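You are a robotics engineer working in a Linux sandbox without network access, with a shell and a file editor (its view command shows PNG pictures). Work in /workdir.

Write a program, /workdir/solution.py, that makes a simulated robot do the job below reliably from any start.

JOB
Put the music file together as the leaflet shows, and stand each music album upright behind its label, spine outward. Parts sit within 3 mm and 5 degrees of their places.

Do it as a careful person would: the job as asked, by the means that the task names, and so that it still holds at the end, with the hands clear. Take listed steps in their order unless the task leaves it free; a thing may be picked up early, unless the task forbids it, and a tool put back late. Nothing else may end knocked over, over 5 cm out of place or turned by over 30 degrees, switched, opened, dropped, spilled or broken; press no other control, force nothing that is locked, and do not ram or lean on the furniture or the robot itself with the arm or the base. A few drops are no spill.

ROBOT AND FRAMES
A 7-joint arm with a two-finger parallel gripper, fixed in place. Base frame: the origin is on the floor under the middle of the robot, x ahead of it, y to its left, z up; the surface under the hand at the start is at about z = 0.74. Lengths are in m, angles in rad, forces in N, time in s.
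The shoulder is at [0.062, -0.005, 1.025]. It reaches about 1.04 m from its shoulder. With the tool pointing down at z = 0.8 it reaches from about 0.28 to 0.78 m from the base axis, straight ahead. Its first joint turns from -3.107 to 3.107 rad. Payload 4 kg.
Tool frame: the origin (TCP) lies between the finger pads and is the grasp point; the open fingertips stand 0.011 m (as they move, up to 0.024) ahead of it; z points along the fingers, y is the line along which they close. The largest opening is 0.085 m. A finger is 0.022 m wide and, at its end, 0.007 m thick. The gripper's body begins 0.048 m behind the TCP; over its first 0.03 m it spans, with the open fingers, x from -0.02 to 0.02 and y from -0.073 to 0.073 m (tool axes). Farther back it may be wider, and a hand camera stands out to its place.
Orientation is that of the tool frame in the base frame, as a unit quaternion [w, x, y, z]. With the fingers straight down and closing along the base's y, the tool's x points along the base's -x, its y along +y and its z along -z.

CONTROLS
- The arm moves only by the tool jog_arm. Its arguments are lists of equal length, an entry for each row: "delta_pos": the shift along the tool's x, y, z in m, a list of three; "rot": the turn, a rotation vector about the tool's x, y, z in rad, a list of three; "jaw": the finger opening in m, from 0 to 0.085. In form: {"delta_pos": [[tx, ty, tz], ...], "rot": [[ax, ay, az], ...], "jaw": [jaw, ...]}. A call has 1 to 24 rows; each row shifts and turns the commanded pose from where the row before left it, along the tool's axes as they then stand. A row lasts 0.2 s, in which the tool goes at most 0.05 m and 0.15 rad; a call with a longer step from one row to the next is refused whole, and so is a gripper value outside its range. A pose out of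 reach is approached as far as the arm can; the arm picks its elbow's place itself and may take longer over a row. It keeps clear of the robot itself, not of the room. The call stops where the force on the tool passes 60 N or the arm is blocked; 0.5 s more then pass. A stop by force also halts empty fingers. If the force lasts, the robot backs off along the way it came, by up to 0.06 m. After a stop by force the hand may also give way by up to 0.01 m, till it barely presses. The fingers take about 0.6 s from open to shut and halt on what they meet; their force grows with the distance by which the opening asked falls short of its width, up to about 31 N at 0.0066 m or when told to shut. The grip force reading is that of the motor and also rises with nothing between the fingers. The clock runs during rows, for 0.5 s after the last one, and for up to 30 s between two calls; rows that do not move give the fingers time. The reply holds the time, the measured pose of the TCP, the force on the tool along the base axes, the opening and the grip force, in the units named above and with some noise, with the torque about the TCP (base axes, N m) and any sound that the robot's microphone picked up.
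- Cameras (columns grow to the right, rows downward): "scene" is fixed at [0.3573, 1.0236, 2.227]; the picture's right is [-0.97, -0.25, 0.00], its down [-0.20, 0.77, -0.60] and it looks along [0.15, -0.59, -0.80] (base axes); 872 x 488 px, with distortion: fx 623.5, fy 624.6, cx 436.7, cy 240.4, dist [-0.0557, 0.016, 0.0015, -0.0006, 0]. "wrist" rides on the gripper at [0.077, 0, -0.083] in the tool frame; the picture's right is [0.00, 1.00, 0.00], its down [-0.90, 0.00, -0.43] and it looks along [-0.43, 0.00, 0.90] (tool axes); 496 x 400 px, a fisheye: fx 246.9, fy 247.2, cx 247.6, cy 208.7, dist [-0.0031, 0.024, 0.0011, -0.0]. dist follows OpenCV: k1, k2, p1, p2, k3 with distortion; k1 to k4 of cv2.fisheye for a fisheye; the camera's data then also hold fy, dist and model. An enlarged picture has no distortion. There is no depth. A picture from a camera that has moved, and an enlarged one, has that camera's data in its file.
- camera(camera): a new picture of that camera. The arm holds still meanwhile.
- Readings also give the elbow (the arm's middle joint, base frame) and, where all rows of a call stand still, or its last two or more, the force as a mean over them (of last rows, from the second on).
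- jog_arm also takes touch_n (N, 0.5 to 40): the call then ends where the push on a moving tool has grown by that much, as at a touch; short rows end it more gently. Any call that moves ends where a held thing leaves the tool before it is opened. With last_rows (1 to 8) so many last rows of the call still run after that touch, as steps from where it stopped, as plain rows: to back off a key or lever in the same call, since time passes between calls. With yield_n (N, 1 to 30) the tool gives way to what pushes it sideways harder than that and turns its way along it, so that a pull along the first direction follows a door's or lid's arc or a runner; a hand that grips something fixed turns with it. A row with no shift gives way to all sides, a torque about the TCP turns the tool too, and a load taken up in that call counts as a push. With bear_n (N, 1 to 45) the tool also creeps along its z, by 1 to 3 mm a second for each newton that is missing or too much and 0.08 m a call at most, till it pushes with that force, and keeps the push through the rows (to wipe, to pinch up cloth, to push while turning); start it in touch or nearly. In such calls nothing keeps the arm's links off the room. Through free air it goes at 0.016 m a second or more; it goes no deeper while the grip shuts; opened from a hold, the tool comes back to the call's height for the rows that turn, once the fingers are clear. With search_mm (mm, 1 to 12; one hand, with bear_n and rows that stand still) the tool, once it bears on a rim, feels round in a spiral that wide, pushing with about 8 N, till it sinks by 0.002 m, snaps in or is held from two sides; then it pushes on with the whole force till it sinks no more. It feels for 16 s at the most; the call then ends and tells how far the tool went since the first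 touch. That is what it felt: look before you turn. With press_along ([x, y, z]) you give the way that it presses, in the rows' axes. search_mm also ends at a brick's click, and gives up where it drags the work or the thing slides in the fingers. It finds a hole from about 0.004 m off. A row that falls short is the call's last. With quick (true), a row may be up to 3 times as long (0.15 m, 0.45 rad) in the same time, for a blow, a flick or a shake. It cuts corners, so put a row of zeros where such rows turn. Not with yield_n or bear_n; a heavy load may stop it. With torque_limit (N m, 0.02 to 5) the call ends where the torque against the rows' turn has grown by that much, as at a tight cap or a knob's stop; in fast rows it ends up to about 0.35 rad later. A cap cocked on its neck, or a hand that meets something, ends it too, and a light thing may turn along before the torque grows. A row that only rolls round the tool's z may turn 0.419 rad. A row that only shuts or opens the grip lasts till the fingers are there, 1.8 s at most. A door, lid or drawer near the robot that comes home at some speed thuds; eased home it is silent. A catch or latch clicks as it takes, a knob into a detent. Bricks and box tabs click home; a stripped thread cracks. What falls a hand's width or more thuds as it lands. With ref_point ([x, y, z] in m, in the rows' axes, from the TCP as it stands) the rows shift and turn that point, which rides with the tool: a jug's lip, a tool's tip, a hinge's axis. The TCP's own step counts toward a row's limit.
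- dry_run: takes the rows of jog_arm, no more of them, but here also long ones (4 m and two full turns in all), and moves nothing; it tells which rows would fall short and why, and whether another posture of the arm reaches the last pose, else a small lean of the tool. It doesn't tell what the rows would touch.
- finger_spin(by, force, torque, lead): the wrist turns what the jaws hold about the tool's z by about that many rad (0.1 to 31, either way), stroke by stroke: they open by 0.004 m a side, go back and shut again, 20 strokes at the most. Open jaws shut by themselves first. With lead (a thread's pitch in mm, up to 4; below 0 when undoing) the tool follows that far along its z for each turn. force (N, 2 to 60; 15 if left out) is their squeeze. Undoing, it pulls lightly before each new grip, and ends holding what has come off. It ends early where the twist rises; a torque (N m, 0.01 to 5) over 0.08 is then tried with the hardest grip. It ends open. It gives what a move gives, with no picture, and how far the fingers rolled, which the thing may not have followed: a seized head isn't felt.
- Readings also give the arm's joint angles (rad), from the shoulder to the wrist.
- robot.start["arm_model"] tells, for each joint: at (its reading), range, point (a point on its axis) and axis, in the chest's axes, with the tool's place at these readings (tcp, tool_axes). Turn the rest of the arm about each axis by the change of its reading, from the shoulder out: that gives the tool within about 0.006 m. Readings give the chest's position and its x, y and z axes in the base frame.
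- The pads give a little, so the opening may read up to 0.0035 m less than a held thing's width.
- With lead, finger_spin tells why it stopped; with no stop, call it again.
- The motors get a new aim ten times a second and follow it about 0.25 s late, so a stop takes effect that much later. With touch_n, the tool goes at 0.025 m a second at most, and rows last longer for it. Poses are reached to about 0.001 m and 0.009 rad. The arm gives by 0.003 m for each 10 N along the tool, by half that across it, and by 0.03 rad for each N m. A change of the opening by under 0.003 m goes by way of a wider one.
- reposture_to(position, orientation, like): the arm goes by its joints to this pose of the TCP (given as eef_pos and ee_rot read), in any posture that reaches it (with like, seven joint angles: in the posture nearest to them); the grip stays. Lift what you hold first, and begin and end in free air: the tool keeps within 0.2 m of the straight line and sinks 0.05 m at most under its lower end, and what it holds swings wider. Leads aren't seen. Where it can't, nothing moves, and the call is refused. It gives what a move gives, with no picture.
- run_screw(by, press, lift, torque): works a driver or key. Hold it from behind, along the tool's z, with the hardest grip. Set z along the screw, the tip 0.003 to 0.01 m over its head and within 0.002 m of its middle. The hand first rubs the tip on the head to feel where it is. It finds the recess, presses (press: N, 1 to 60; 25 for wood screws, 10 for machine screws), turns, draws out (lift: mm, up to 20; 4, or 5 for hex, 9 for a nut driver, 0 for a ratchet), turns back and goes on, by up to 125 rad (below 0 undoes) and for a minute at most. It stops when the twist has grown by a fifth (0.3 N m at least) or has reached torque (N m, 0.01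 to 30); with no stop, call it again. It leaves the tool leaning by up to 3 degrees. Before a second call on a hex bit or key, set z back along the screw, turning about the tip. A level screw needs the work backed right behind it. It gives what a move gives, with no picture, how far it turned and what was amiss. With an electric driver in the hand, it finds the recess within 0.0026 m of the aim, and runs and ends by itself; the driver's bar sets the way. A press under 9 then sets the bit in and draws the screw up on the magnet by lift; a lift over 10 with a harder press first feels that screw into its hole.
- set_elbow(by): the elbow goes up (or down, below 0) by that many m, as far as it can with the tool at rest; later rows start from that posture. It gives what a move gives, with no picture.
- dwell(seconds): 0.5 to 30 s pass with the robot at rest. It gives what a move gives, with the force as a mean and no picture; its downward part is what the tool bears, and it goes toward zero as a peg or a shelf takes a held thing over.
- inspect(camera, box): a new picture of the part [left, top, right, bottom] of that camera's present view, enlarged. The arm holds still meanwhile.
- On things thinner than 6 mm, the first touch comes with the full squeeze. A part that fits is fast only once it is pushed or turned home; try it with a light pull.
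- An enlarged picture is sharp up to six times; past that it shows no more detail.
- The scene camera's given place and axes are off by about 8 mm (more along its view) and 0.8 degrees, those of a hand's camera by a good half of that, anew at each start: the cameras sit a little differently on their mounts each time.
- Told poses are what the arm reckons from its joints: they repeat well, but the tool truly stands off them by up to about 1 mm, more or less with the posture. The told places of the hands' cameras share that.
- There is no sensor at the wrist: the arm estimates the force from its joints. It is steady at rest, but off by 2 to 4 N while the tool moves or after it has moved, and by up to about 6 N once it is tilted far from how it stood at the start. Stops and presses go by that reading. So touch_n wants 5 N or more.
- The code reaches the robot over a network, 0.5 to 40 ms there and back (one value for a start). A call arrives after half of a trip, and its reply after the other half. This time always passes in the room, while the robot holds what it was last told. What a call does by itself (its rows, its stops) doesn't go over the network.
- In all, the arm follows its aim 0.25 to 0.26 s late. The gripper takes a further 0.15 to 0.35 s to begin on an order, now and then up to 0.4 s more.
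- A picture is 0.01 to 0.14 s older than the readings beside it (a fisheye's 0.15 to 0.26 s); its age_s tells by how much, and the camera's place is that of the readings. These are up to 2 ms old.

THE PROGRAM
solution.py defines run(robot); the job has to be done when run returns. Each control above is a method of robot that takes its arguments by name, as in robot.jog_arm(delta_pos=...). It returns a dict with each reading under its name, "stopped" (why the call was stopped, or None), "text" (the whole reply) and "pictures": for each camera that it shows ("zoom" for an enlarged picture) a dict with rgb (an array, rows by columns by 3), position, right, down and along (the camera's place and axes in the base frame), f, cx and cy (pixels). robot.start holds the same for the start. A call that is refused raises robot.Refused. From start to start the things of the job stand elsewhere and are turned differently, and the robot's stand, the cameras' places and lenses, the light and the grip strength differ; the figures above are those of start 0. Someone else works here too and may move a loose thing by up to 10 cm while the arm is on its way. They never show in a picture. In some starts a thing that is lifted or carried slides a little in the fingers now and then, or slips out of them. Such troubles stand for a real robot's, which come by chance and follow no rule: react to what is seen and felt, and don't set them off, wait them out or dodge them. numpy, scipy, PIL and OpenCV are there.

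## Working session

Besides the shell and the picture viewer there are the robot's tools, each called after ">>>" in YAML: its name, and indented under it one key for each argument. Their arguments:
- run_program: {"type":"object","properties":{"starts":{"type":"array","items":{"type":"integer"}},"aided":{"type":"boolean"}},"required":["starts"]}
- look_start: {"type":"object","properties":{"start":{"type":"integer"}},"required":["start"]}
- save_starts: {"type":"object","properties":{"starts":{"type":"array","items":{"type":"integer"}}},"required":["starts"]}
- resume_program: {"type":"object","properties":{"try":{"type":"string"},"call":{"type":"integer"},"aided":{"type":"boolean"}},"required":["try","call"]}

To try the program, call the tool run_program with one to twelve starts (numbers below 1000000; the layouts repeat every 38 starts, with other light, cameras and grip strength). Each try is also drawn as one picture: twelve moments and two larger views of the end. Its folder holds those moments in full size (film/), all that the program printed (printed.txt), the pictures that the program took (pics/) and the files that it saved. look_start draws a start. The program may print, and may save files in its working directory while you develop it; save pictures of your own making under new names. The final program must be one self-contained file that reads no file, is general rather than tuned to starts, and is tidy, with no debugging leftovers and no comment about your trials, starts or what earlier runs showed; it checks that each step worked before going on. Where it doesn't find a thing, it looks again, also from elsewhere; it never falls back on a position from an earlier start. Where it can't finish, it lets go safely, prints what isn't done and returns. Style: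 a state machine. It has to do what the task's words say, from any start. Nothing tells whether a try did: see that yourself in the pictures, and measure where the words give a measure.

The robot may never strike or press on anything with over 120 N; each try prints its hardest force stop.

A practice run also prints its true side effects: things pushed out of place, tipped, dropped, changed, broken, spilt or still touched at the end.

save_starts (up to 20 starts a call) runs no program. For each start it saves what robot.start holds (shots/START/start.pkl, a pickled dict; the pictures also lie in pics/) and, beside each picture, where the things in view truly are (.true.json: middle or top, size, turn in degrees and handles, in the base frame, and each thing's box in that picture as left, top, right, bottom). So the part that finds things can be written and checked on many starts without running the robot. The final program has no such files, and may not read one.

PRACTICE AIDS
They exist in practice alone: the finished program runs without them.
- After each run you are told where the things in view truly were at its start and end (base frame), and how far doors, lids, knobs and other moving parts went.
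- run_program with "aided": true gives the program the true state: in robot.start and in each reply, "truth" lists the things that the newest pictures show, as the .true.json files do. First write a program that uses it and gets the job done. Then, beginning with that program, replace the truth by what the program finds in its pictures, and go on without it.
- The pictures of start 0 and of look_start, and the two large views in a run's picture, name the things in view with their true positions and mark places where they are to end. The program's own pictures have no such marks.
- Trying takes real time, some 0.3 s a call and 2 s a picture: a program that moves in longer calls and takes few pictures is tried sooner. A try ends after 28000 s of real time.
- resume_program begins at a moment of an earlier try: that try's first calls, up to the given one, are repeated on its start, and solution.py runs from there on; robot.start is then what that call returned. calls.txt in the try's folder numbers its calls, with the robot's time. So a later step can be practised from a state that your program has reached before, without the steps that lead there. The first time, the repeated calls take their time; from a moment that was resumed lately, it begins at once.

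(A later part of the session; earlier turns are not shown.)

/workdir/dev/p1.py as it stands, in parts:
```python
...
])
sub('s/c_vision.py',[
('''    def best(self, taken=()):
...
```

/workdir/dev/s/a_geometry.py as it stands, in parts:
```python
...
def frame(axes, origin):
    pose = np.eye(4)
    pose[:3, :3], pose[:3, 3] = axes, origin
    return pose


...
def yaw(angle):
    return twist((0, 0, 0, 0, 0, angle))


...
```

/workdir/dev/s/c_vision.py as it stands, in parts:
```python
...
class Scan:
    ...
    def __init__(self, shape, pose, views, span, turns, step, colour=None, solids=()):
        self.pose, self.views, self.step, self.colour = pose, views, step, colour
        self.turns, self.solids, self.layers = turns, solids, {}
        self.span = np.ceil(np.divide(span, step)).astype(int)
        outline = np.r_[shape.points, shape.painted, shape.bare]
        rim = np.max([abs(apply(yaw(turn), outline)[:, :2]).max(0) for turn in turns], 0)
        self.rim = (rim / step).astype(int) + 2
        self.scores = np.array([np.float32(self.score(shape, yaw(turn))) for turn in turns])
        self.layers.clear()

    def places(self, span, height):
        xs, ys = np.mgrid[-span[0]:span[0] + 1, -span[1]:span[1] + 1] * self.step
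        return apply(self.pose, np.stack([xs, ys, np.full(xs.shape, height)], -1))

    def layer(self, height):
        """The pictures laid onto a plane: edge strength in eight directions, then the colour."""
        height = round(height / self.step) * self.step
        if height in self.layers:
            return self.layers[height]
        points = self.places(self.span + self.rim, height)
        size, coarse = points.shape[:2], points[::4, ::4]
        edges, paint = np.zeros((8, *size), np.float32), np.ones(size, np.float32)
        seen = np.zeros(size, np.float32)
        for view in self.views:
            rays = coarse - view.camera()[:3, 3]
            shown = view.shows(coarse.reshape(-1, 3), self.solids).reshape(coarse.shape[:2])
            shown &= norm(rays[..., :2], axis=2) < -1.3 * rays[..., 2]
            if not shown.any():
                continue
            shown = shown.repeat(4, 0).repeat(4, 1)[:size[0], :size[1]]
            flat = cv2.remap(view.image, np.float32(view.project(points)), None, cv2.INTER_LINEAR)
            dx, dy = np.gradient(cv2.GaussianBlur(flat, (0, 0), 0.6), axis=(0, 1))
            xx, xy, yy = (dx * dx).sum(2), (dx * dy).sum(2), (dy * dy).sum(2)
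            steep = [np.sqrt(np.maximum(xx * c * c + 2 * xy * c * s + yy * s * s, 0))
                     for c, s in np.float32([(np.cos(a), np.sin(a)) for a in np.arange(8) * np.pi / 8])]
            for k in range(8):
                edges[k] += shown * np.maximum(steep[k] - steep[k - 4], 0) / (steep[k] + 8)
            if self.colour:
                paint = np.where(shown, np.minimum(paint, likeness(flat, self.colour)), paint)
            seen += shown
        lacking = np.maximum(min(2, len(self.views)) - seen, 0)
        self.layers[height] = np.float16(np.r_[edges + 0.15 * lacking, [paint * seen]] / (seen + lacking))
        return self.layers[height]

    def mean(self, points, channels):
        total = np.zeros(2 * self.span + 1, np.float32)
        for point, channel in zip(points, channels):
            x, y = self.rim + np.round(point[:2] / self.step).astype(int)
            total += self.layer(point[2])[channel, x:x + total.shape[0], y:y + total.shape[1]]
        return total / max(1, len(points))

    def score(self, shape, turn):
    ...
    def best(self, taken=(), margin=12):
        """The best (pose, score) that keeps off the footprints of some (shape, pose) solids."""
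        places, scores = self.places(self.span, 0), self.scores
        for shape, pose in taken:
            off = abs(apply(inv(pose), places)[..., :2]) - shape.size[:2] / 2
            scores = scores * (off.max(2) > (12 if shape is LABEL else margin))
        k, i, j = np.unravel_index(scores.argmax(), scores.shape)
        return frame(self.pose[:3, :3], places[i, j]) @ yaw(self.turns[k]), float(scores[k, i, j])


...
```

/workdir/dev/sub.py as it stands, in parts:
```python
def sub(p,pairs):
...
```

```bash
cd /workdir/dev; sed -n '481,$p' s/e_job.py
```

```text
    def grasp(self):
        arm, part = self.arm, self.part
        goal = self.grasp_pose(part)
        over = part.kind.shape.size[2] - part.kind.grip_at[1]
        arm.move(arm.reachable(shift(z=over + 28) @ goal), goal, step=20, touch=14)
        arm.grip(0)
        if not -3 < arm.opening - part.kind.shape.size[1] < 2 or arm.opening < 1.2:
            raise Blocked("the fingers have not closed on it")
        arm.holding, part.dropped = True, False
        error = untwist(inv(part.pose) @ goal @ inv(arm.pose) @ part.pose) * (1, 0, 1, 0, 1, 0)
        self.held = inv(goal) @ part.pose @ twist(error)
        if part.kind.cue is plate_cue:
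            self.find_far_corner()
        arm.rise(goal[2, 3] + part.kind.sunk + 8, step=8)
        try:
            self.require_hold()
        except Slid:
            self.lower(lambda height: shift(z=height) @ part.pose, 0)
            arm.grip(self.gap(part))
            raise
        if part.kind.cue is plate_cue and not self.in_file(part.pose):
            self.step_aside()
        return State.STAND_UP if part.kind is LYING else State.CARRY

    def step_aside(self):
        """Bring a plate over a gap in the rack, where it would stay on edge if it fell."""
        outward = np.sign((inv(self.file) @ self.part.pose)[1, 3])
        way = self.file[:3, :3] @ (-40, outward * (-20 if self.part.kind is MIRROR else 20), 4)
        self.arm.move(self.arm.reachable(shift(*way) @ self.arm.aim), step=20, rest=0)

    def tip_hand(self, place, leans):
        """Lean the hand through these angles within the arm's own plane, above a place."""
        arm = self.arm
        x, y, _ = place[:3, 3] - arm.shoulder
        spot = (shift(*arm.shoulder[:2], self.file[2, 3] + 360)
                @ yaw(np.degrees(np.arctan2(y, x))) @ shift(x=585))
        arm.rise(spot[2, 3], step=20, rest=0)
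        arm.move(arm.reachable(spot @ pointing(leans[0])), rest=0)
        for lean in leans:
            arm.swing(arm.reachable(spot @ pointing(lean)))

    def stand_up(self):
        """Turn a lying album upright and stand it in the book block, to be gripped at its head."""
        arm, part = self.arm, self.part
        lean = leaning(arm.aim)
        upright = self.held @ UPEND
        roomy = [slot for slot in self.album_slots
                 if arm.stretch(slot @ shift(z=110) @ inv(upright)) > 300]
        slot = roomy[-1] if roomy else self.album_slots[0]
        self.tip_hand(slot, (lean, lean + 45, lean + 90))
        part.kind, part.home, self.held = STANDING, slot, upright
        self.bring(shift(z=235) @ slot, shift(z=100) @ slot)
        self.set_down(slot)
        arm.move(arm.aim @ shift(z=-35), step=15, rest=0)
        self.tip_hand(slot, (lean + 90, lean + 45, 20))
        return State.LOCATE

    def carry(self):
        """Bring the part high over the file, and look at both."""
        arm, part = self.arm, self.part
        height = part.kind.carried
        self.lift()
        for _ in range(3):
            back = {TAG: -25, STANDING: -55}.get(part.kind, -30)
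            above = self.file @ shift(back, 0, height - part.goal[2, 3]) @ part.goal
            arm.move(arm.reachable(above @ inv(self.held)), step=35)
            if self.track_file([self.look_at_file()]) < 8:
                break
        self.require_hold()
        return State.INSERT

    def hover(self, pose):
        """Hold the part just over its slot and take the last look at both."""
        self.bring(pose, step=25)
        if self.track_file([self.look_at_file()]) > 8:
            raise Blocked("the file has moved")
        self.check_hold()

    def insert(self):
        arm, part = self.arm, self.part
        {MIRROR: self.insert_panel, WALL: self.insert_divider, TAG: self.insert_label,
         STANDING: self.insert_album}[part.kind](part.goal)
        arm.grip(part.kind.release)
        part.pose = self.file @ part.goal
        arm.rise(part.pose[2, 3] + part.kind.shape.size[2] + 32, step=15, rest=0)
        return State.CHECK

    def insert_panel(self, goal):
        """Tilt one corner into its rail, then the other, and slide the panel down."""
        def path(height, corner=77.5, tilt=0.0, back=0.0):
            for lean in np.arange(0, 12, 0.25):
                pose = (self.file @ shift(82.8 - back, 0, 137) @ pitch(-lean) @ yaw(heading(goal))
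                        @ shift(corner, 0, height - 137) @ pitch(tilt) @ shift(x=-77.5))
                if self.arm.stretch(pose @ inv(self.held)) < Arm.FARTHEST + 5:
                    break
            return pose

        self.hover(path(155, 75.5, 5.5, 15))
        across = self.file[:3, 0]
        self.bring(path(150, 75.5, 5.5))
        self.enter(lambda height: path(height, 75.5, 5.5), 142, 130, across)
        self.bring(path(130, 78, 5.5), path(133, 78.5, 3.5), step=2)
        self.enter(lambda height: path(height, 78.5, 3.5), 133, 121, across)
        self.bring(path(122), step=2, turn=1.2)
        self.bring(*map(path, (105, 85, 60)), touch=14)
        self.seat(path, FILE_FLOOR)

    def insert_divider(self, goal):
        """Tilt the front corner between the front ribs, then level it into the rear ones."""
        def path(height, corner=-77.0, tilt=0.0):
            return self.file @ shift(corner, goal[1, 3], height) @ pitch(-tilt) @ shift(x=78.5)

        self.hover(path(110, -85, 8))
        across = self.file[:3, 1]
        self.bring(path(101, -82, 8), path(95, -74.7, 8), step=20)
        self.enter(lambda height: path(height, -74.7, 8), 90, 77, across, 0.7 * self.file[:3, 0])
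        self.bring(path(72), step=2, turn=1.7)
        self.enter(path, 66, 52, across)
        self.seat(path, FILE_FLOOR)

    def insert_label(self, goal):
        """Lay the label against the front wall and slide it down its pocket."""
        def path(height, back=0.0):
            return self.file @ shift(-84.3 - back, goal[1, 3], height) @ yaw(90)

        self.hover(path(97, 8))
        self.bring(path(84, 3), path(83.5), step=4)
        self.enter(lambda height: path(min(height, 83.5)), 83, 72, self.file[:3, 1])
        clear_of_wall = 113 - inv(self.held)[2, 3]
        self.bring(path(max(52, clear_of_wall), 0.6), step=10)

    def insert_album(self, goal):
        def path(height):
            return self.file @ shift(z=height - FILE_FLOOR) @ goal

        self.arm.move(self.arm.reachable(shift(x=-12) @ path(STANDING.carried) @ inv(self.held)), rest=0)
        self.bring(shift(x=-12) @ path(185), path(158), step=25)
        self.seat(path, FILE_FLOOR)

    # ---- checking and mending

    def view_from_both_sides(self, part):
        views = []
        back, lean = {STANDING: (130, 38), TAG: (66, 20)}.get(part.kind, (44, 20))
        for side in (-55, 55):
            x, y, z = apply(part.goal, (0, side, part.kind.shape.size[2] + 95))
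            goal = self.file @ shift(x - back + (0, 20, -15)[part.troubles % 3], y, z) @ pointing(lean)
            self.arm.rise(goal[2, 3], rest=0)
            self.arm.move(self.arm.reachable(goal))
            views.append(self.look_at_file())
        self.track_file(views)
        return views

    def verify(self, part, views):
        """Measure a part in the file. It is done if it sits in its place."""
        shape, goal = part.kind.shape, self.file @ part.goal
        solids = self.solids(but=part)
        scans = [Scan(shape, goal @ shift(z=dz), views, (4, 14), (-2, -1, 0, 1, 2), 0.75,
                      part.paint(), solids) for dz in (0, 3, 7, 12, 18, 26)]
        guesses = sorted((scan.best() for scan in scans), key=lambda found: -found[1])[:3]
        fits = [(*fit(shape, guess, views, (2, 2, 2, 0, 0.5, 1), radii=(1.0, 0.8), solids=solids), score)
                for guess, score in guesses]
        pose, support, score = max(fits, key=lambda found: found[1] + found[2] / 2)
        part.done = False
        if support < 0.5 or score < 0.1:
            raise Unseen("it does not show in its place")
        part.pose = pose
        along, across, up = abs((inv(goal) @ pose)[:3, 3])
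        part.done = along < 3 and across < 4.5 and up < 3

    def check(self):
        self.verify(self.part, self.view_from_both_sides(self.part))
        if not self.part.done:
            raise Stuck("it does not sit in its place")
        return State.CHOOSE

    def review(self):
        """Look over the albums once more, since one may have nudged another."""
        self.reviews += 1
        albums = sorted((part for part in self.parts if part.kind is STANDING),
                        key=lambda part: abs(part.goal[1, 3]))
        views = self.view_from_both_sides(albums[0])
        for self.part in albums:
            self.verify(self.part, views)
        self.part = None
        settled = all(part.done for part in albums)
        return State.FINISH if settled or self.reviews > 4 else State.CHOOSE

    def put_back(self):
        """Stand the held part in its holder again, to grip it afresh."""
        arm, part = self.arm, self.part
        self.lift()
        height = self.file[2, 3] + part.kind.carried - part.home[2, 3]
        arm.move(arm.reachable(shift(z=height) @ part.home @ inv(self.held)), step=35)
        self.check_hold()
        self.set_down(part.home)
        return State.WITHDRAW

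    # ---- a part that has fallen

    def holder(self, *names):
        """The pose of the holder in which parts of these names stood at first."""
        firsts = [part.first for part in self.parts if part.kind.name in names and part.first is not None]
        x, y, _ = np.mean([first[:3, 3] for first in firsts], 0)
        return shift(x, y, self.file[2, 3]) @ yaw(np.median([heading(first) for first in firsts]))

    def surroundings(self):
        """All that is known to stand on the mat, but for the fallen part."""
        rack = self.holder(MIRROR.name, WALL.name) if self.rack is None else self.rack
        strip = [(STRIP, part.first) for part in self.parts if part.kind is TAG and part.first is not None]
        return self.solids() + strip + [(FILE, self.file), (RACK, rack), (BOOK_BLOCK, self.holder(LYING.name))]

    def room(self, tool, hand):
        """How far the hand at this pose keeps over all that stands on the mat."""
        at_ease = self.arm.at_ease(tool, 58.5 if self.part.kind is TAG else 100)
        return self.relief.clearance(tool, hand) if at_ease else -np.inf

    def first_place(self, places, held, hand):
        return next((place for place in places if self.room(place @ inv(held), hand) > 1
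                     and self.arm.attains(place @ inv(held))), None)

    def slots(self):
        """The free places in the part's holder, each facing all the ways in which it may stand."""
        kind = self.part.kind
        if kind is STANDING:
            return self.album_slots[::-1]
        homes = [part.home for part in self.parts if part.kind is kind and (part.done or part is self.part)]
        homes.sort(key=lambda home: -distance(home, self.file))
        return [home @ yaw(turn) for home in homes for turn in ((0,) if kind is WALL else (0, 180))]

    def fly_to(self, places):
        """Carry the fallen part to just over the first place that has room."""
        place = self.first_place(places, self.held, hand_points(self.arm.opening + 10))
        if place is None:
            raise Stuck("the hand has no room to put it down")
        self.travel(shift(z=self.part.kind.sunk + 55) @ place @ inv(self.held))
        return place

    def stand_fallen(self):
        """Stand the part in its holder, from where it is gripped in the usual way."""
        part = self.part
        self.set_down(self.fly_to(self.slots()))
        if part.kind is TAG:
            part.pose = self.upright(part.pose)
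        elif part.pose[0, 0] < 0:
            part.pose = part.pose @ yaw(180)
        return State.WITHDRAW

    # ---- a fallen panel, divider or album

    def stain(self, tool, middle, size):
        """What shows of the part's colour in a cube round a point, seen with the tool at a pose."""
        self.travel(tool, jaw=85)
        view = self.eye.close(middle + np.array(list(itertools.product((-size, size), repeat=3))))
        alike = [(part.kind.shape, part.pose) for part in self.parts
                 if part.pose is not None and part.kind.cue is plate_cue
                 and (part.kind is MIRROR or self.part.kind.cue is plate_cue)]
        return Stain(view, self.part.colour, self.surroundings(), alike)

    def search_board(self):
        """Look for the part's colour from all round, and measure how it lies."""
        part, aside = self.part, (0, 30, -30)[self.part.troubles % 3]
        part.pose = None
        if part.kind is LYING:
            part.kind, part.home = STANDING, part.home @ shift(x=-30)
            self.album_slots.append(part.home)
        shape, floor = part.kind.shape, self.file[2, 3] - 6
        side = np.sign((inv(self.file) @ part.home)[1, 3])
        stains = [self.stain(self.file @ shift(aside - 70, side * y, 340) @ pointing(5),
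                             apply(self.file, (-40, side * y, 60)), 180) for y in (360, 220, 80, -60)]
        grid = apply(self.file, np.mgrid[-260:200:9, -540:540:9, 0:210:12].reshape(3, -1).T)
        places = grid[np.argsort(-sum(stain.at(grid) for stain in stains))[:1000:5]]
        turns = scatter(self.file, (0, 0, 0, 60, 25, 60 if part.kind is MIRROR else 25), len(places))
        starts = [frame(turn[:3, :3], place) for turn, place in zip(turns, places)]
        middle, cover = evolve(shape, stains, starts, floor, 250, 60)
        if cover < 0.01:
            raise Unseen("it does not show on the mat")
        spot = shift(middle[0, 3], middle[1, 3], self.file[2, 3] + 330)
        for x, y, turn in ((-10, 130, 0), (-10, -130, 0), (aside - 130, -90, 180), (aside - 130, 90, 180)):
            stains.append(self.stain(spot @ shift(x, y) @ pointing(8) @ yaw(turn), middle[:3, 3], 110))
        middle, _ = evolve(shape, stains, scatter(middle, [20] * 6, 60) + starts[::2], floor, 250, 60)
        middle, _ = fit_stains(shape, stains, middle, floor, self.file)
        if part.kind is STANDING and abs(middle[2, 1]) > 0.9:
            middle = head_first(middle, stains)
        self.fallen = middle @ shift(z=-shape.size[2] / 2)
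        along, *others = abs(untwist(inv(part.home) @ self.fallen))
        if max(others) < 5:
            part.pose = part.home @ shift(x=(inv(part.home) @ self.fallen)[0, 3])
            return State.LOCATE
        return State.PICK_UP_BOARD

    def plan_board_grip(self):
        """A grip that has room where the part lies, and also where it is to be stood."""
        self.relief = Relief(self.file, self.surroundings())
        grips, slots = face_grips(self.part.kind.shape), self.slots()
        hands = {opening: hand_points(opening) for opening in {grip[2] for grip in grips}}
        for margin, (grip, straight, opening) in itertools.product((4, 0), grips):
            way = [self.fallen @ grip @ shift(z=-back) for back in (0, 20, 45, 70)]
            if (all(self.room(tool, hands[opening]) > margin for tool in way)
                    and self.first_place(slots, inv(straight), hands[opening]) is not None
                    and self.arm.attains(way[0]) and self.arm.attains(way[-1])):
                return way[0], inv(straight), opening
        raise Trouble("the fingers have no room round it")

    def pick_up_board(self):
        """Pinch the fallen part at its rim and lift it free."""
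        arm, thickness = self.arm, self.part.kind.shape.size[1]
        grip, self.held, opening = self.plan_board_grip()
        self.travel(grip @ shift(z=-70), jaw=opening)
        arm.move(grip @ shift(z=-36), grip, step=20, touch=12)
        arm.grip(0)
        if not max(1.2, thickness - 3) < arm.opening < opening - 3:
            arm.grip(opening)
            raise Blocked("the fingers have not closed on it")
        arm.holding = True
        arm.rise(arm.aim[2, 3] + 70, step=6)
        return State.STAND_FALLEN

    # ---- a fallen label

    def find_rack(self):
        """Measure the emptied rack; it stands where the panel and the dividers stood."""
        guess = self.holder(MIRROR.name, WALL.name)
        self.travel(guess @ shift(-70, 0, 200) @ pointing(20))
        view = self.eye.close(apply(guess, RACK.corners()))
        pose, _ = Scan(RACK, guess, [view], (15, 15), np.arange(-4, 4.1, 1), 0.75).best()
        pose, support = fit(RACK, pose, [view], (2, 2, 0, 0, 0, 1))
        self.rack = pose if support > 0.4 else guess

    def upright(self, pose):
        """A standing label's pose, facing the way that it will in the file; both faces are alike."""
        return shift(*pose[:3, 3]) @ yaw(heading(self.file) + heading(inv(self.file) @ pose) % 180)

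    def search_label(self):
        """Look for the label's colour all over the mat, and measure how it lies."""
        part, aside = self.part, (0, 30, -30)[self.part.troubles // 3 % 3]
        if self.rack is None:
            self.find_rack()
        looking_ahead = pointing(8) @ yaw(180)
        views = []
        for y in (330, 170, 10):
            self.travel(self.file @ shift(aside - 170, y, TRAVEL_HEIGHT) @ looking_ahead, jaw=85)
            views.append(self.eye.wide())
        grid = np.stack(np.mgrid[-240:100:4, -140:440:4, 2:70:10], -1)
        outside = (abs(grid[..., :2]) > FILE.size[:2] / 2).any(-1)
        spot, score = find_colour(views, part.colour, apply(self.file, grid), outside)
        if score < 0.1:
            raise Unseen("it does not show on the mat")
        views = []
        for x, y in ((-45, 90), (-10, aside), (-45, -90)):
            self.travel(shift(spot[0] + x, spot[1] + y, self.file[2, 3] + 200) @ looking_ahead)
            views.append(self.eye.close(spot + np.array(list(itertools.product((-40, 40), repeat=3)))))
        middle, miss = fit_outline(LABEL, views, part.colour, spot)
        if miss > 1:
            raise Unseen("what shows on the mat is not the label")
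        self.fallen = right_way_up(middle, views[1])
        if self.fallen[2, 2] > 0.98 and abs(self.fallen[2, 3] - self.file[2, 3] - HOLDER_FLOOR) < 3:
            part.pose = self.upright(self.fallen)
            return State.LOCATE
        return State.PICK_UP_LABEL

    def beds(self):
        """Places along the rack's bars where a label lies with room for the fingers beside it."""
        return [self.rack @ shift(x, y, 32.5) @ yaw(turn) @ roll(-90) @ shift(z=-31)
                for turn in (90, -90) for x in (-22, 22) for y in (0, 40, -40)]

    def plan_label_grip(self):
        """A grip from which the label can be stood up, or else one to lay it on the rack with."""
        self.relief = Relief(self.file, self.surroundings())
        middle = self.fallen @ shift(z=31)
        gap = self.relief.clearance(middle, [(0, 0, 0)]) - 1.5
        if abs(middle[2, 1]) > 0.99 and abs(gap) < 3:
            turn = np.degrees(np.arctan2(-middle[0, 2], middle[1, 2]))
            self.fallen = shift(*middle[:3, 3] - (0, 0, gap)) @ yaw(turn) @ roll(-90) @ shift(z=-31)
        hands = {width: hand_points(width + 10) for width in LABEL.size[::2]}
        slots, beds, plans = self.slots(), self.beds(), []
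        for grip, width in edge_grips(self.fallen):
            held, hand = inv(grip) @ self.fallen, hands[width]
            if self.room(grip, hand) > 0:
                if self.first_place(slots, held, hand) is not None:
                    return grip, width, State.STAND_FALLEN
                if self.first_place(beds, held, hand) is not None:
                    plans.append((grip, width, State.LAY_LABEL))
        if not plans:
            raise Trouble("the fingers have no room round it")
        return min(plans, key=lambda plan: (plan[1], abs((inv(self.fallen) @ plan[0])[2, 3] - 31) > 12))

    def pick_up_label(self):
        """Grip the fallen label by two of its edges."""
        arm = self.arm
        grip, width, state = self.plan_label_grip()
        self.travel(shift(z=50) @ grip, jaw=width + 10)
        arm.move(shift(z=8) @ grip, touch=12)
        advance = fingertip(width) - fingertip(width + 10)
        try:
            arm.move(shift(z=advance - 2.5) @ grip, step=1.5, touch=7)
        except Blocked:
            arm.move(shift(z=advance + 0.4) @ arm.aim)
        arm.grip(0)
        if not -4 < arm.opening - width < 2:
            self.let_go()
            raise Blocked("the fingers have not closed on it")
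        arm.holding, self.held = True, inv(arm.pose) @ self.fallen
        arm.move(shift(*(0, 0, 3) - 12 * self.fallen[:3, 1]) @ arm.aim, step=4)
        return state

    def lay_label(self):
        bed = self.fly_to(self.beds())
        self.lower(lambda height: shift(z=height) @ bed, 0)
        self.let_go()
        self.part.troubles += 1
        return State.WITHDRAW

    # ---- taking the hand away

    def withdraw(self):
        """Open the fingers and take the hand up and clear."""
        arm, part = self.arm, self.part
        arm.grip(max(arm.opening, part.kind.release))
        if arm.level() or self.fallen is not None and part.kind is not TAG:
            arm.move(arm.aim @ shift(z=-45), step=15, rest=0)
        if arm.level() and self.fallen is None:
            self.tip_hand(arm.aim, (90, 45, 20))
        arm.rise(min(arm.aim[2, 3] + 60, self.file[2, 3] + TRAVEL_HEIGHT), step=15)
        if part.troubles > self.MOST_TROUBLES:
            return State.FINISH
        return State.LOCATE if part.pose is not None else self.look_again(State.WITHDRAW)

    def finish(self):
        """Let go, take the hand clear and tell what is not done."""
        left = [part.name() for part in self.parts if not part.done]
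        if not self.parts:
            print("Not done: the file or its leaflet was not found, so nothing was put together.")
        else:
            print("Not done: " + ", ".join(left) if left else "The music file is complete.")
        if self.arm.holding:
            self.let_go()
        self.arm.rise(self.file[2, 3] + TRAVEL_HEIGHT + 60, step=25)
        return State.DONE


def run(robot):
    Job(robot).run()
```

```bash
cd /workdir; for n in 41 48 55 58 60 63 67; do echo == $n; wc -l runs/035_start$n/log.txt; tail -n 5 runs/035_start$n/log.txt | cut -c1-200; tail -n 3 runs/035_start$n/printed.txt | cut -c1-200; du -sh runs/035_start$n; ls runs/035_start$n/pics | wc -l; done; du -sh runs; df -h /workdir
```

```text
== 41
7 runs/035_start41/log.txt
   70    cal [-0.4, -2.7, 8.97, -0.15, 0.16, -0.06, -0.48] [574.7 100.2 746.2   0. ] 0.94 err [ 0.7  0.2 -1.3] tyaw -90.0 tilt 0 v10 scan 0.65 fit [0.96, 0.95, 0.91, 0.96, 0.96, 0.92]
   70 READ_LEAFLET  [ 0.5  0.3  0.   1.7  0.2  0.9 -0.7] 
   76    order v11 ['green', 'yellow', 'purple', 'red', 'blue']
   79    order v12 ['green', 'yellow', 'purple', 'red', 'blue']
   79 SURVEY  [ 0.5  0.1 -0.   1.9  0.8  0.5 -1.2] 
21M	runs/035_start41
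42
== 48
7 runs/035_start48/log.txt
   66    cal [0.57, -0.24, 11.48, 0.11, -0.01, 0.13, -0.61] [623.6   0.4 746.8  -0.1] 0.93 err [-0.4  0.4 -0.7] tyaw -90.0 tilt 0 v10 scan 0.67 fit [0.96, 0.91, 0.89, 0.92, 0.95, 0.88]
   66 READ_LEAFLET  [ 0.3  0.3  0.   1.6  0.1  0.9 -0.3] 
   72    order v11 ['green', 'yellow', 'purple', 'red', 'blue']
   76    order v12 ['green', 'yellow', 'purple', 'red', 'blue']
   76 SURVEY  [ 0.2  0.1  0.   1.9  0.4  0.3 -0.6] 
21M	runs/035_start48
42
== 55
7 runs/035_start55/log.txt
   66    cal [-1.27, -3.16, 4.68, -0.64, -0.21, 0.28, -0.49] [523.6 -50.8 746.5  -0. ] 0.96 err [-0.4 -0.8 -1. ] tyaw -90.0 tilt 0 v10 scan 0.66 fit [0.98, 0.95, 0.95, 0.95, 0.98, 0.94]
   66 READ_LEAFLET  [ 0.2  0.1 -0.   2.   0.1  0.8 -0.2] 
   73    order v11 ['green', 'yellow', 'purple', 'red', 'blue']
   77    order v12 ['green', 'yellow', 'purple', 'red', 'blue']
   77 SURVEY  [ 0.  -0.1 -0.1  2.2  0.2  0.3 -0.2] 
21M	runs/035_start55
42
== 58
7 runs/035_start58/log.txt
   67    cal [-1.22, -1.18, 5.59, -0.03, -0.25, -0.23, -0.55] [673.2 -50.3 747.3  -0.1] 0.94 err [-0.8 -0.3 -0.2] tyaw -90.0 tilt 0 v10 scan 0.66 fit [0.97, 0.93, 0.9, 0.96, 0.95, 0.95]
   67 READ_LEAFLET  [ 0.1  0.4  0.   1.5  0.1  0.9 -0.2] 
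   73    order v11 ['green', 'yellow', 'purple', 'red', 'blue']
   77    order v12 ['green', 'yellow', 'purple', 'red', 'blue']
   77 SURVEY  [ 0.1  0.2  0.   1.8  0.1  0.3 -0.1] 
22M	runs/035_start58
42
== 60
7 runs/035_start60/log.txt
   68    cal [-4.3, 0.14, -5.78, 0.26, 0.32, 0.13, -0.56] [674.4  49.7 746.1  -0. ] 0.94 err [ 0.4 -0.3 -1.4] tyaw -90.0 tilt 0 v10 scan 0.67 fit [0.98, 0.93, 0.93, 0.94, 0.95, 0.92]
   68 READ_LEAFLET  [ 0.4  0.4  0.   1.5  0.1  0.9 -0.4] 
   74    order v11 ['green', 'yellow', 'purple', 'red', 'blue']
   77    order v12 ['green', 'yellow', 'purple', 'red', 'blue']
   77 SURVEY  [ 0.3  0.3  0.   1.7  0.5  0.4 -0.7] 
22M	runs/035_start60
42
== 63
7 runs/035_start63/log.txt
   72    cal [-2.08, -3.53, 0.44, -0.55, 0.37, 0.03, -0.63] [572.8  51.4 746.    0.1] 0.93 err [-1.2  1.4 -1.5] tyaw -90.0 tilt 0 v10 scan 0.66 fit [0.97, 0.92, 0.95, 0.91, 0.96, 0.89]
   72 READ_LEAFLET  [ 0.4  0.2  0.   1.7  0.2  0.9 -0.5] 
   78    order v11 ['green', 'yellow', 'purple', 'red', 'blue']
   81    order v12 ['green', 'yellow', 'purple', 'red', 'blue']
   81 SURVEY  [ 0.4  0.1  0.   2.   0.7  0.4 -1. ] 
20M	runs/035_start63
42
== 67
7 runs/035_start67/log.txt
   67    cal [-0.22, -1.17, 5.98, -0.05, 0.37, -0.17, -0.5] [673.8  -1.1 748.2  -0.2] 0.96 err [-0.2 -1.1  0.7] tyaw -90.0 tilt 0 v10 scan 0.65 fit [0.98, 0.98, 0.91, 0.97, 0.96, 0.93]
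   67 READ_LEAFLET  [ 0.3  0.4  0.   1.4  0.1  0.9 -0.4] 
   74    order v11 ['green', 'yellow', 'purple', 'red', 'blue']
   77    order v12 ['green', 'yellow', 'purple', 'red', 'blue']
   77 SURVEY  [ 0.2  0.2  0.   1.8  0.3  0.4 -0.5] 
23M	runs/035_start67
42
9.1G	runs
Filesystem      Size  Used Avail Use% Mounted on
/dev/vda        252G   11G   71G  14% /
```

```bash
cd /workdir/dev; cat sub.py; cp -r s s035; python3 - <<'E'
from sub import sub
sub('s/c_vision.py',[
("""        self.scores = np.array([np.float32(self.score(shape, yaw(turn))) for turn in turns])
        self.layers.clear()
""","""        self.scores, self.turns = np.zeros((2, *2 * self.span + 1), np.float32)
        for turn in turns:
            score = self.score(shape, yaw(turn))
            better = score > self.scores
            self.scores[better], self.turns[better] = score[better], turn
        self.layers.clear()
"""),
("""        self.turns, self.solids, self.layers = turns, solids, {}
""","""        self.solids, self.layers = solids, {}
"""),
("""        self.layers[height] = np.float16(np.r_[edges + 0.15 * lacking, [paint * seen]] / (seen + lacking))
        return self.layers[height]
""","""        shares = np.r_[edges + 0.15 * lacking, [paint * seen]] / (seen + lacking)
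        self.layers[height] = np.uint8(255 * shares + 0.5)
        return self.layers[height]
"""),
("        return total / max(1, len(points))\n","        return total / 255 / max(1, len(points))\n"),
("""        k, i, j = np.unravel_index(scores.argmax(), scores.shape)
        return frame(self.pose[:3, :3], places[i, j]) @ yaw(self.turns[k]), float(scores[k, i, j])
""","""        index = np.unravel_index(scores.argmax(), scores.shape)
        return frame(self.pose[:3, :3], places[index]) @ yaw(self.turns[index]), float(scores[index])
"""),
])
E
cd ..; python3 dev/t27.py 035_start46
```

```text
def sub(p,pairs):
    p='/workdir/dev/'+p; s=open(p).read()
    for a,b in pairs:
        if isinstance(a,tuple):
            assert s.count(a[0])==1,(a[0],s.count(a[0])); i=s.index(a[0]); j=s.index(a[1],i); s=s[:i]+b+s[j:]
        else:
            assert s.count(a)==1,(a,s.count(a)); s=s.replace(a,b)
    open(p,'w').write(s)
import (92.36328125, 92.515625)
loaded (129.34375, 129.46875) (496, 496, 3)
survey (275.7109375, 225.91796875) 15.544164025
copper mirror panel [ 11.5 336.    6.   -0.5]
pink divider [ 11.5 258.    6.   -0.5]
pink divider [ 10.  297.    6.   -0.5]
pink divider [ 11.5 217.5   6.   -0.5]
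pink divider [ 11.5 177.    6.   -0.5]
green label [-152.  211.    6.   84.]
yellow label [-154.  356.    6.   90.]
purple label [-155.  163.    6.   90.]
red label [-154.  308.    6.   90.]
blue label [-154.  260.    6.   90.]
green album [ -17.  -264.     6.    -0.5]
yellow album [ -17.  -357.     6.    -0.5]
purple album [ -18.5 -219.     6.    -0.5]
red album [ -18.5 -310.5    6.    -0.5]
blue album [ -18.5 -172.5    6.    -0.5]
```

```bash
cd /workdir; grep -n -E "TESTDROP|SHORT|STOP|PRINT|plan|board|place|picked|POSTURE|REFUSED" runs/035_start46/log.txt | cut -c1-250 | head -40
```

```text
42:  160    STOP jog_arm stopped in row 9: the force on the tool changed by as much as was asked F [-1.2, 1.2, 1.0]
65:  234    STOP jog_arm stopped in row 11: the force on the tool changed by as much as was asked F [0.5, -0.5, 2.2]
88:  306    STOP jog_arm stopped in row 10: the force on the tool changed by as much as was asked F [-3.4, 0.4, 0.5]
111:  375    STOP jog_arm stopped in row 13: the force on the tool changed by as much as was asked F [-2.3, -0.6, 0.3]
134:  444    STOP jog_arm stopped in row 10: the force on the tool changed by as much as was asked F [-1.3, -0.8, 1.2]
243:  754    STOP jog_arm stopped in row 11: the force on the tool changed by as much as was asked F [-3.2, 0.5, -1.4]
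256:  808    STOP jog_arm stopped in row 12: the force on the tool changed by as much as was asked F [-1.1, -0.1, -0.8]
270:  875    STOP jog_arm stopped in row 7: the force on the tool changed by as much as was asked F [-4.5, 0.7, -0.1]
279:  912    TESTDROP ('y', 54.04159501757871) [-53.6 -32.  250. ]
281:  916 PRINT carry (red album): test
285:  974    board v139 [ -5.3 -20.8 179.1] rot [-7.5 37.2  0.4] tilt 38 err [-0.9 -0.2 -1.2] tyaw -87.0 tilt 38 cover 0.556 PICK_UP_BOARD
287:  974    plan 26 tip [ -9.4  -0.  186.1] askew 0 z [-0.12, -0.12, -0.98] x [0.99, 0.03, -0.13] lean 30
289: 1009    picked 14.1 [ 0.   0.7 -0.   0.6  0.1  1.9  0. ]
291: 1011    SHORT t: 1010.7
299: 1011 PRINT stand_fallen (red album): the arm fell short
302: 1012    SHORT t: 1012.0
310: 1012 PRINT stand_fallen (red album): the arm fell short
313: 1013    SHORT t: 1013.1
321: 1013 PRINT stand_fallen (red album): the arm fell short
324: 1014    SHORT t: 1014.5
332: 1014 PRINT stand_fallen (red album): the arm fell short
335: 1016    SHORT t: 1015.5
343: 1016 PRINT stand_fallen (red album): the arm fell short
346: 1016    SHORT t: 1016.4
354: 1016 PRINT stand_fallen (red album): the arm fell short
357: 1017    SHORT t: 1017.4
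365: 1017 PRINT stand_fallen (red album): the arm fell short
368: 1018    SHORT t: 1018.4
376: 1018 PRINT stand_fallen (red album): the arm fell short
379: 1019    SHORT t: 1019.3
387: 1019 PRINT stand_fallen (red album): the arm fell short
390: 1021    SHORT t: 1020.6
398: 1021 PRINT stand_fallen (red album): the arm fell short
401: 1022    SHORT t: 1021.5
409: 1022 PRINT stand_fallen (red album): the arm fell short
412: 1022    SHORT t: 1022.5
420: 1022 PRINT stand_fallen (red album): the arm fell short
423: 1023    SHORT t: 1023.4
431: 1023 PRINT stand_fallen (red album): the arm fell short
434: 1025    SHORT t: 1024.6
```

```bash
cd /workdir; sed -n 285,302p runs/035_start46/log.txt | cut -c1-250; for n in 50 53 93 66; do echo == $n; grep -E -A1 "PRINT|  plan|  board|  place|picked|POSTURE|REFUSED" runs/035_start$n/log.txt | grep -v -E "^--|REACT|SEARCH|CHOOSE|SURVEY" | cut -c1-200 | awk '{k=$0; sub(/^ *[0-9]+ /,"",k); if(k!=p1 && k!=p2 && k!=p3) print; p3=p2; p2=p1; p1=k}' | head -48; done
```

```text
  974    board v139 [ -5.3 -20.8 179.1] rot [-7.5 37.2  0.4] tilt 38 err [-0.9 -0.2 -1.2] tyaw -87.0 tilt 38 cover 0.556 PICK_UP_BOARD
  974 PICK_UP_BOARD red album [ 0.1  0.1 -0.1  1.6  0.   1.3  2.9] 
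  974    plan 26 tip [ -9.4  -0.  186.1] askew 0 z [-0.12, -0.12, -0.98] x [0.99, 0.03, -0.13] lean 30
 1006    grip 0 -> 14.1 [ 0.6  0.3 -0.3]
 1009    picked 14.1 [ 0.   0.7 -0.   0.6  0.1  1.9  0. ]
 1009 STAND_FALLEN red album [ 0.   0.7 -0.   0.6  0.1  1.9  0. ] 
 1011    SHORT t: 1010.7
eef_pos: [0.6027, -0.0084, 1.1406]
ee_rot: [0.061, 0.996, 0.018, -0.061]
contact_force: [0.6, -0.8, -2.6]
moment: [0.1, -0.15, -0.11]
gripper_width: 0.0141
grip_force: 21.5
joint angles: [0.
 1011 PRINT stand_fallen (red album): the arm fell short
 1011    REACT v139 scan None fit None -> STAND_FALLEN
 1011 STAND_FALLEN red album [0.1 0.7 0.1 0.5 0.  2.1 0.1] 
 1012    SHORT t: 1012.0
== 50
  211 PRINT carry (pink divider): the part left the fingers
  260    board v44 [  3.4 347.7  56.3] rot [-41.1  -0.6  -1. ] tilt 41 err [0.5 1.  0.5] tyaw -89.0 tilt 38 cover 0.461 PICK_UP_BOARD
  260 PICK_UP_BOARD pink divider [ 0.8  0.8 -0.   0.5  0.1  1.7  2.4] 
  260    plan 16 tip [-17.2   0.   91.9] askew 0 z [0.51, -0.57, -0.65] x [0.86, 0.32, 0.39] lean 30
  293    grip 0 -> 4.0 [1.5 1.5 1.3]
  296    picked 4.0 [ 1.   1.1  0.   0.7  0.8  1.5 -0.9]
  296 STAND_FALLEN pink divider [ 1.   1.1  0.   0.7  0.8  1.5 -0.9] 
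  308    place [ 46.3 298.    5.9] [ 0.6  0.6  0.1  1.4  0.4  0.7 -0.8]
  326    feel 51 -1.6 -0.6 -0.5 0.3 0.1 -1.0 -1.6 -1.7 -1.1 -1.2 -0.7 -0.9 -1.0
  866 PRINT stand_up (yellow album): test
  911    board v140 [  -4.7 -357.8   88.5] rot [-0.9 89.7 -1.4] tilt 90 err [ 0.7 -0.7  8.1] tyaw -90.0 tilt 90 cover 0.391 PICK_UP_BOARD
  911 PICK_UP_BOARD yellow album [-0.5  0.5  0.   1.1 -0.1  1.4 -2.6] 
  911    plan 26 tip [-45.8  -0.   89. ] askew 0 z [0.01, -0.03, -1.0] x [1.0, 0.0, 0.01] lean 90
  944    grip 0 -> 14.0 [ 1.2 -0.4  1.6]
  947    picked 14.0 [-0.6  1.   0.   0.6  0.   1.6  0.6]
  947 STAND_FALLEN yellow album [-0.6  1.   0.   0.6  0.   1.6  0.6] 
  950 PRINT stand_fallen (yellow album): the arm fell short
  953    REFUSED reposture_to it found no way there; nothing moved
  959    place [ -17.1 -357.     6.5] [-1.2  1.  -0.1  2.  -2.   1.4  3.1]
  977    feel 70 -2.2 -2.0 -1.9 -2.3 -3.1 -3.6 -3.8 -3.6 -3.9 -3.1 -3.0 -3.6 -4.0
 1134 PRINT grasp (red album): it has slid too far in the fingers
 1156 PRINT carry (red album): test
 1199    board v164 [ -19.5 -120.8  153.7] rot [-98.1   1.5  -2.6] tilt 98 err [ 0.4  0.3 -0.9] tyaw 90.0 tilt 98 cover 1.331 PICK_UP_BOARD
 1199 PICK_UP_BOARD red album [ 0.   0.1  0.1  1.6 -0.   1.3 -3. ] 
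 1199    plan 26 tip [-50.9  -0.  147.2] askew 0 z [0.85, -0.53, 0.08] x [0.53, 0.84, -0.11] lean 60
 1233    SHORT t: 1232.8
 1233 PRINT pick_up_board (red album): the arm fell short
 1235 PRINT withdraw (red album): the arm fell short
 1291    board v172 [ -19.4 -120.6  153.4] rot [-97.8   1.7  -3. ] tilt 98 err [ 0.5  0.4 -1.2] tyaw 90.0 tilt 98 cover 1.34 PICK_UP_BOARD
 1291 PICK_UP_BOARD red album [ 0.   0.1  0.1  1.6 -0.   1.2 -3. ] 
 1291    plan 26 tip [-51.    0.  135.7] askew 0 z [0.84, -0.53, 0.08] x [0.54, 0.84, -0.11] lean 60
 1326    SHORT t: 1326.0
 1326 PRINT pick_up_board (red album): the arm fell short
 1328 PRINT withdraw (red album): the arm fell short
 1386    board v180 [ -19.3 -121.   155.2] rot [-97.1   1.5  -2.5] tilt 97 err [0.5 0.1 0.6] tyaw 90.0 tilt 98 cover 1.388 PICK_UP_BOARD
 1386 PICK_UP_BOARD red album [ 0.   0.2  0.1  1.6 -0.   1.3 -3. ] 
 1386    plan 26 tip [-50.9  -0.  147.2] askew 0 z [0.85, -0.53, 0.07] x [0.53, 0.84, -0.1] lean 60
 1420    SHORT t: 1420.2
 1420 PRINT pick_up_board (red album): the arm fell short
 1423 PRINT withdraw (red album): the arm fell short
 1479    board v188 [ -19.2 -120.4  154.8] rot [-97.2   1.8  -2.7] tilt 97 err [0.6 0.6 0.1] tyaw 90.0 tilt 98 cover 1.391 PICK_UP_BOARD
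 1479 PICK_UP_BOARD red album [ 0.   0.2  0.1  1.6 -0.   1.3 -3. ] 
 1479    plan 26 tip [-56.    0.  136.1] askew 0 z [0.68, -0.73, 0.1] x [-0.74, -0.67, 0.08] lean 45
 1508    grip 0 -> 14.0 [ 0.8 -0.6 -1. ]
 1512    picked 14.0 [ 0.6  1.   0.2  2.2 -1.4 -1.6 -1.6]
 1512 STAND_FALLEN red album [ 0.6  1.   0.2  2.2 -1.4 -1.6 -1.6] 
 1514    REFUSED reposture_to it found no way there; nothing moved
 1520    place [ -13.3 -311.1    5.7] [ 1.5 -0.8  1.8  1.8 -2.5 -0.4  0.2]
== 53
  121 PRINT carry (copper mirror panel): test
  173    board v32 [-363.4  389.7   14.1] rot [ 90.5   0.6 -19.7] tilt 90 err [-372.2  121.7  -70.6] tyaw 0.0 tilt 14 cover 0.203 PICK_UP_BOARD
  173 PICK_UP_BOARD copper mirror panel [1.3 0.5 0.  1.2 0.1 1.5 1.8] 
  173    plan 24 tip [-61.4  -3.8  98.2] askew 24 z [0.8, 0.07, -0.59] x [0.04, -1.0, -0.06] lean 75
  189    REFUSED reposture_to it found no way there; nothing moved
  203    grip 0 -> 0.0 [-3.6 -4.7  1.2]
  204 PRINT pick_up_board (copper mirror panel): the fingers have not closed on it
  261    POSTURE [1.45, -0.02, -0.0, 1.79, 0.14, 1.35, 1.67] [1.126, -0.01, -0.312, 1.78, 0.138, 1.351, 1.674]
  267    board v40 [-409.5  383.3   24. ] rot [-87.2  41.8 -16.2] tilt 96 err [-418.2  115.3  -60.7] tyaw 0.0 tilt 14 cover 0.149 PICK_UP_BOARD
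  267 PICK_UP_BOARD copper mirror panel [1.5 0.4 0.  1.3 0.1 1.5 1.6] 
  267    plan 36 tip [-52.    8.4 119. ] askew 36 z [0.46, -0.44, -0.77] x [0.59, 0.8, -0.11] lean 90
  267    REFUSED reposture_to it found no way there; nothing moved
  288    SHORT t: 288.0
  288 PRINT pick_up_board (copper mirror panel): the arm fell short
  290 PRINT withdraw (copper mirror panel): the arm fell short
  312 PRINT Not done: copper mirror panel, pink divider, pink divider, pink divider, pink divider, green label, yellow label, purple label, red label, blue label, green album, yellow album, purple alb
  313    SHORT t: 312.8
  313 PRINT finish (copper mirror panel): the arm fell short
== 93
  115 PRINT carry (copper mirror panel): test
  167    board v32 [-212.9 -154.6  209. ] rot [98.6 83.6 44. ] tilt 123 err [-183.8 -459.8  123.9] tyaw 5.0 tilt 10 cover 0.017 PICK_UP_BOARD
  167 PICK_UP_BOARD copper mirror panel [1.4 0.3 0.  1.4 0.1 1.4 1.8] 
  167    plan 16 tip [65.3 -0.  91. ] askew 0 z [-0.17, -0.98, 0.02] x [0.82, -0.16, -0.55] lean 90
  182    REFUSED reposture_to it found no way there; nothing moved
  196    grip 0 -> 0.0 [ 1.1  2.9 -0.2]
  197 PRINT pick_up_board (copper mirror panel): the fingers have not closed on it
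  256    board v40 [-463.1  419.3   81.9] rot [ 32.9 -56.6 -95.1] tilt 57 err [-433.9  114.2   -3.2] tyaw 5.0 tilt 10 cover 0.124 PICK_UP_BOARD
  256 PICK_UP_BOARD copper mirror panel [ 1.6  0.2 -0.   1.5  0.1  1.4  1.4] 
  256    plan 16 tip [  1.5  -0.  131.7] askew 0 z [0.78, -0.32, -0.54] x [-0.31, -0.94, 0.11] lean 0
  271    REFUSED reposture_to it found no way there; nothing moved
  274    SHORT t: 274.5
  274 PRINT pick_up_board (copper mirror panel): the arm fell short
  276 PRINT withdraw (copper mirror panel): the arm fell short
  297 PRINT Not done: copper mirror panel, pink divider, pink divider, pink divider, pink divider, green label, yellow label, purple label, red label, blue label, green album, yellow album, purple alb
  297 END mirror panel [0.494, 0.256, 0.832] 5.0 10
== 66
  715 PRINT stand_up (yellow album): test
  757    board v128 [ -22.7 -335.6  114.5] rot [-15.5  88.6 -16.3] tilt 90 err [2.1 0.8 0.6] tyaw -90.0 tilt 90 cover 0.586 PICK_UP_BOARD
  757 PICK_UP_BOARD yellow album [-0.5  0.4  0.1  1.3 -0.1  1.4 -2.6] 
  757    plan 26 tip [-55.8  -0.  109. ] askew 0 z [0.01, -0.35, -0.94] x [1.0, 0.01, 0.01] lean 90
  788    grip 0 -> 13.9 [-1.  -1.3 -1.2]
  791    picked 13.9 [-0.3  0.7  0.   1.   0.3  1.3  0.3]
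  791 STAND_FALLEN yellow album [-0.3  0.7  0.   1.   0.3  1.3  0.3] 
  794    REFUSED reposture_to it found no way there; nothing moved
  800    place [ -20.3 -357.8    6.6] [-1.3  1.  -0.2  2.  -2.   1.3  3.1]
  818    feel 70 -4.8 -3.6 -6.6 -4.1 -5.9 -6.2 -6.2 -5.5 -5.7 -5.1 -6.0 -5.5 -4.7
  975 PRINT carry (red album): test
  992 PRINT search_board (red album): it does not show on the mat
 1019 PRINT locate (red album): it is not where it was
 1280 PRINT Not done: green album, purple album, red album, blue album
 1282 END mirror panel [0.723, 0.002, 0.839] 91.0 0
```

```bash
cd /workdir; cat dev/t21.py; cat dev/t24.py; grep -E "TESTDROP" runs/035_start53/log.txt runs/035_start93/log.txt runs/035_start66/log.txt runs/035_start50/log.txt; python3 dev/t21.py 035_start53 4 25 26 27 28
```

```text
exec(open('/workdir/dev/t.py').read())
run=sys.argv[1]
ims=[bgr(L(run,int(n)),1) for n in sys.argv[3:]]
mont(ims,'pics/a.png',int(sys.argv[2]))
exec(open('/workdir/dev/t.py').read())
def known(v):
    F=v.p['file']; K={'mirror panel':MIRROR,'divider':WALL,'label':TAG,'album':LYING}
    out=[]; me=v.p['part']
    for q in v.p['parts']:
        kind=STANDING if q[1] else K[q[0]]
        if q[4] is None or (q[4] is me[3]): continue
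        out.append((kind.shape,F@q[3] if q[5] else q[4],q[2]))
    hold=[(FILE,F),(RACK,F@shift(11,259,0)),(BOOK_BLOCK,F@shift(14,-265,0))]
    return out,hold
if __name__=='__main__':
  ims=[]
  for run,ns,col,shape in (('032_start63',(67,69,71),'pink',DIVIDER),('032_start66',(144,146,148),'red',ALBUM_STANDING),('018_start41',(27,29,31),'copper',PANEL)):
    vs=[L(run,n) for n in ns]; parts,hold=known(vs[0]); F=vs[0].p['file']
    t=time.time()
    solids=[(s,p) for s,p,c in parts]+hold; alike=[(s,p) for s,p,c in parts if c in (col,'copper','pink')]
    st=[Stain(v,col,solids,alike) for v in vs]; t1=time.time()
    for seed in range(2):
        rng=np.random.default_rng(seed)
        pts=apply(F,rng.uniform((-250,-500,0),(200,550,200),(30000,3)))
        votes=sum(s.at(pts) for s in st); top=pts[np.argsort(-votes)[:200]]
        starts=[shift(*p)@w for p,w in zip(top,scatter(np.eye(4),(0,0,0,60,25,25),200))]
        t2=time.time(); P,sc=evolve(shape,st,starts,F[2,3]-5,250,50)
        print(run,P[:3,3],untwist(P)[3:],round(sc,3),round(t1-t,1),round(time.time()-t2,1))
        t2=time.time(); P,sc=fit_stains(shape,st,P,F[2,3]-5,np.eye(4))
        print('    fine   ',P[:3,3],untwist(P)[3:],round(sc,3),round(time.time()-t2,1))
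runs/035_start53/log.txt:  118    TESTDROP ('y', 290.96609328868334) [-16.  265.1 182. ]
runs/035_start93/log.txt:  112    TESTDROP ('y', 320.0565105771776) [-28.4 318.1  56.1]
runs/035_start66/log.txt:  712    TESTDROP ('z', 128.5441755041199) [ -23.2 -357.7  128.9]
runs/035_start66/log.txt:  971    TESTDROP ('y', 41.875088620722515) [-53.6 -32.  250. ]
runs/035_start50/log.txt:  863    TESTDROP ('z', 80.6778444717784) [   4.  -357.2   87.7]
runs/035_start50/log.txt: 1154    TESTDROP ('y', 297.4183408535005) [ -20.1 -280.3  250. ]
runs/035_start50/log.txt: 1634    TESTDROP ('z', 177.2379028258083) [   0.3 -272.2  251.3]
runs/035_start50/log.txt: 1858    TESTDROP ('z', 114.90292437191997) [   0.2 -272.   251.5]
```

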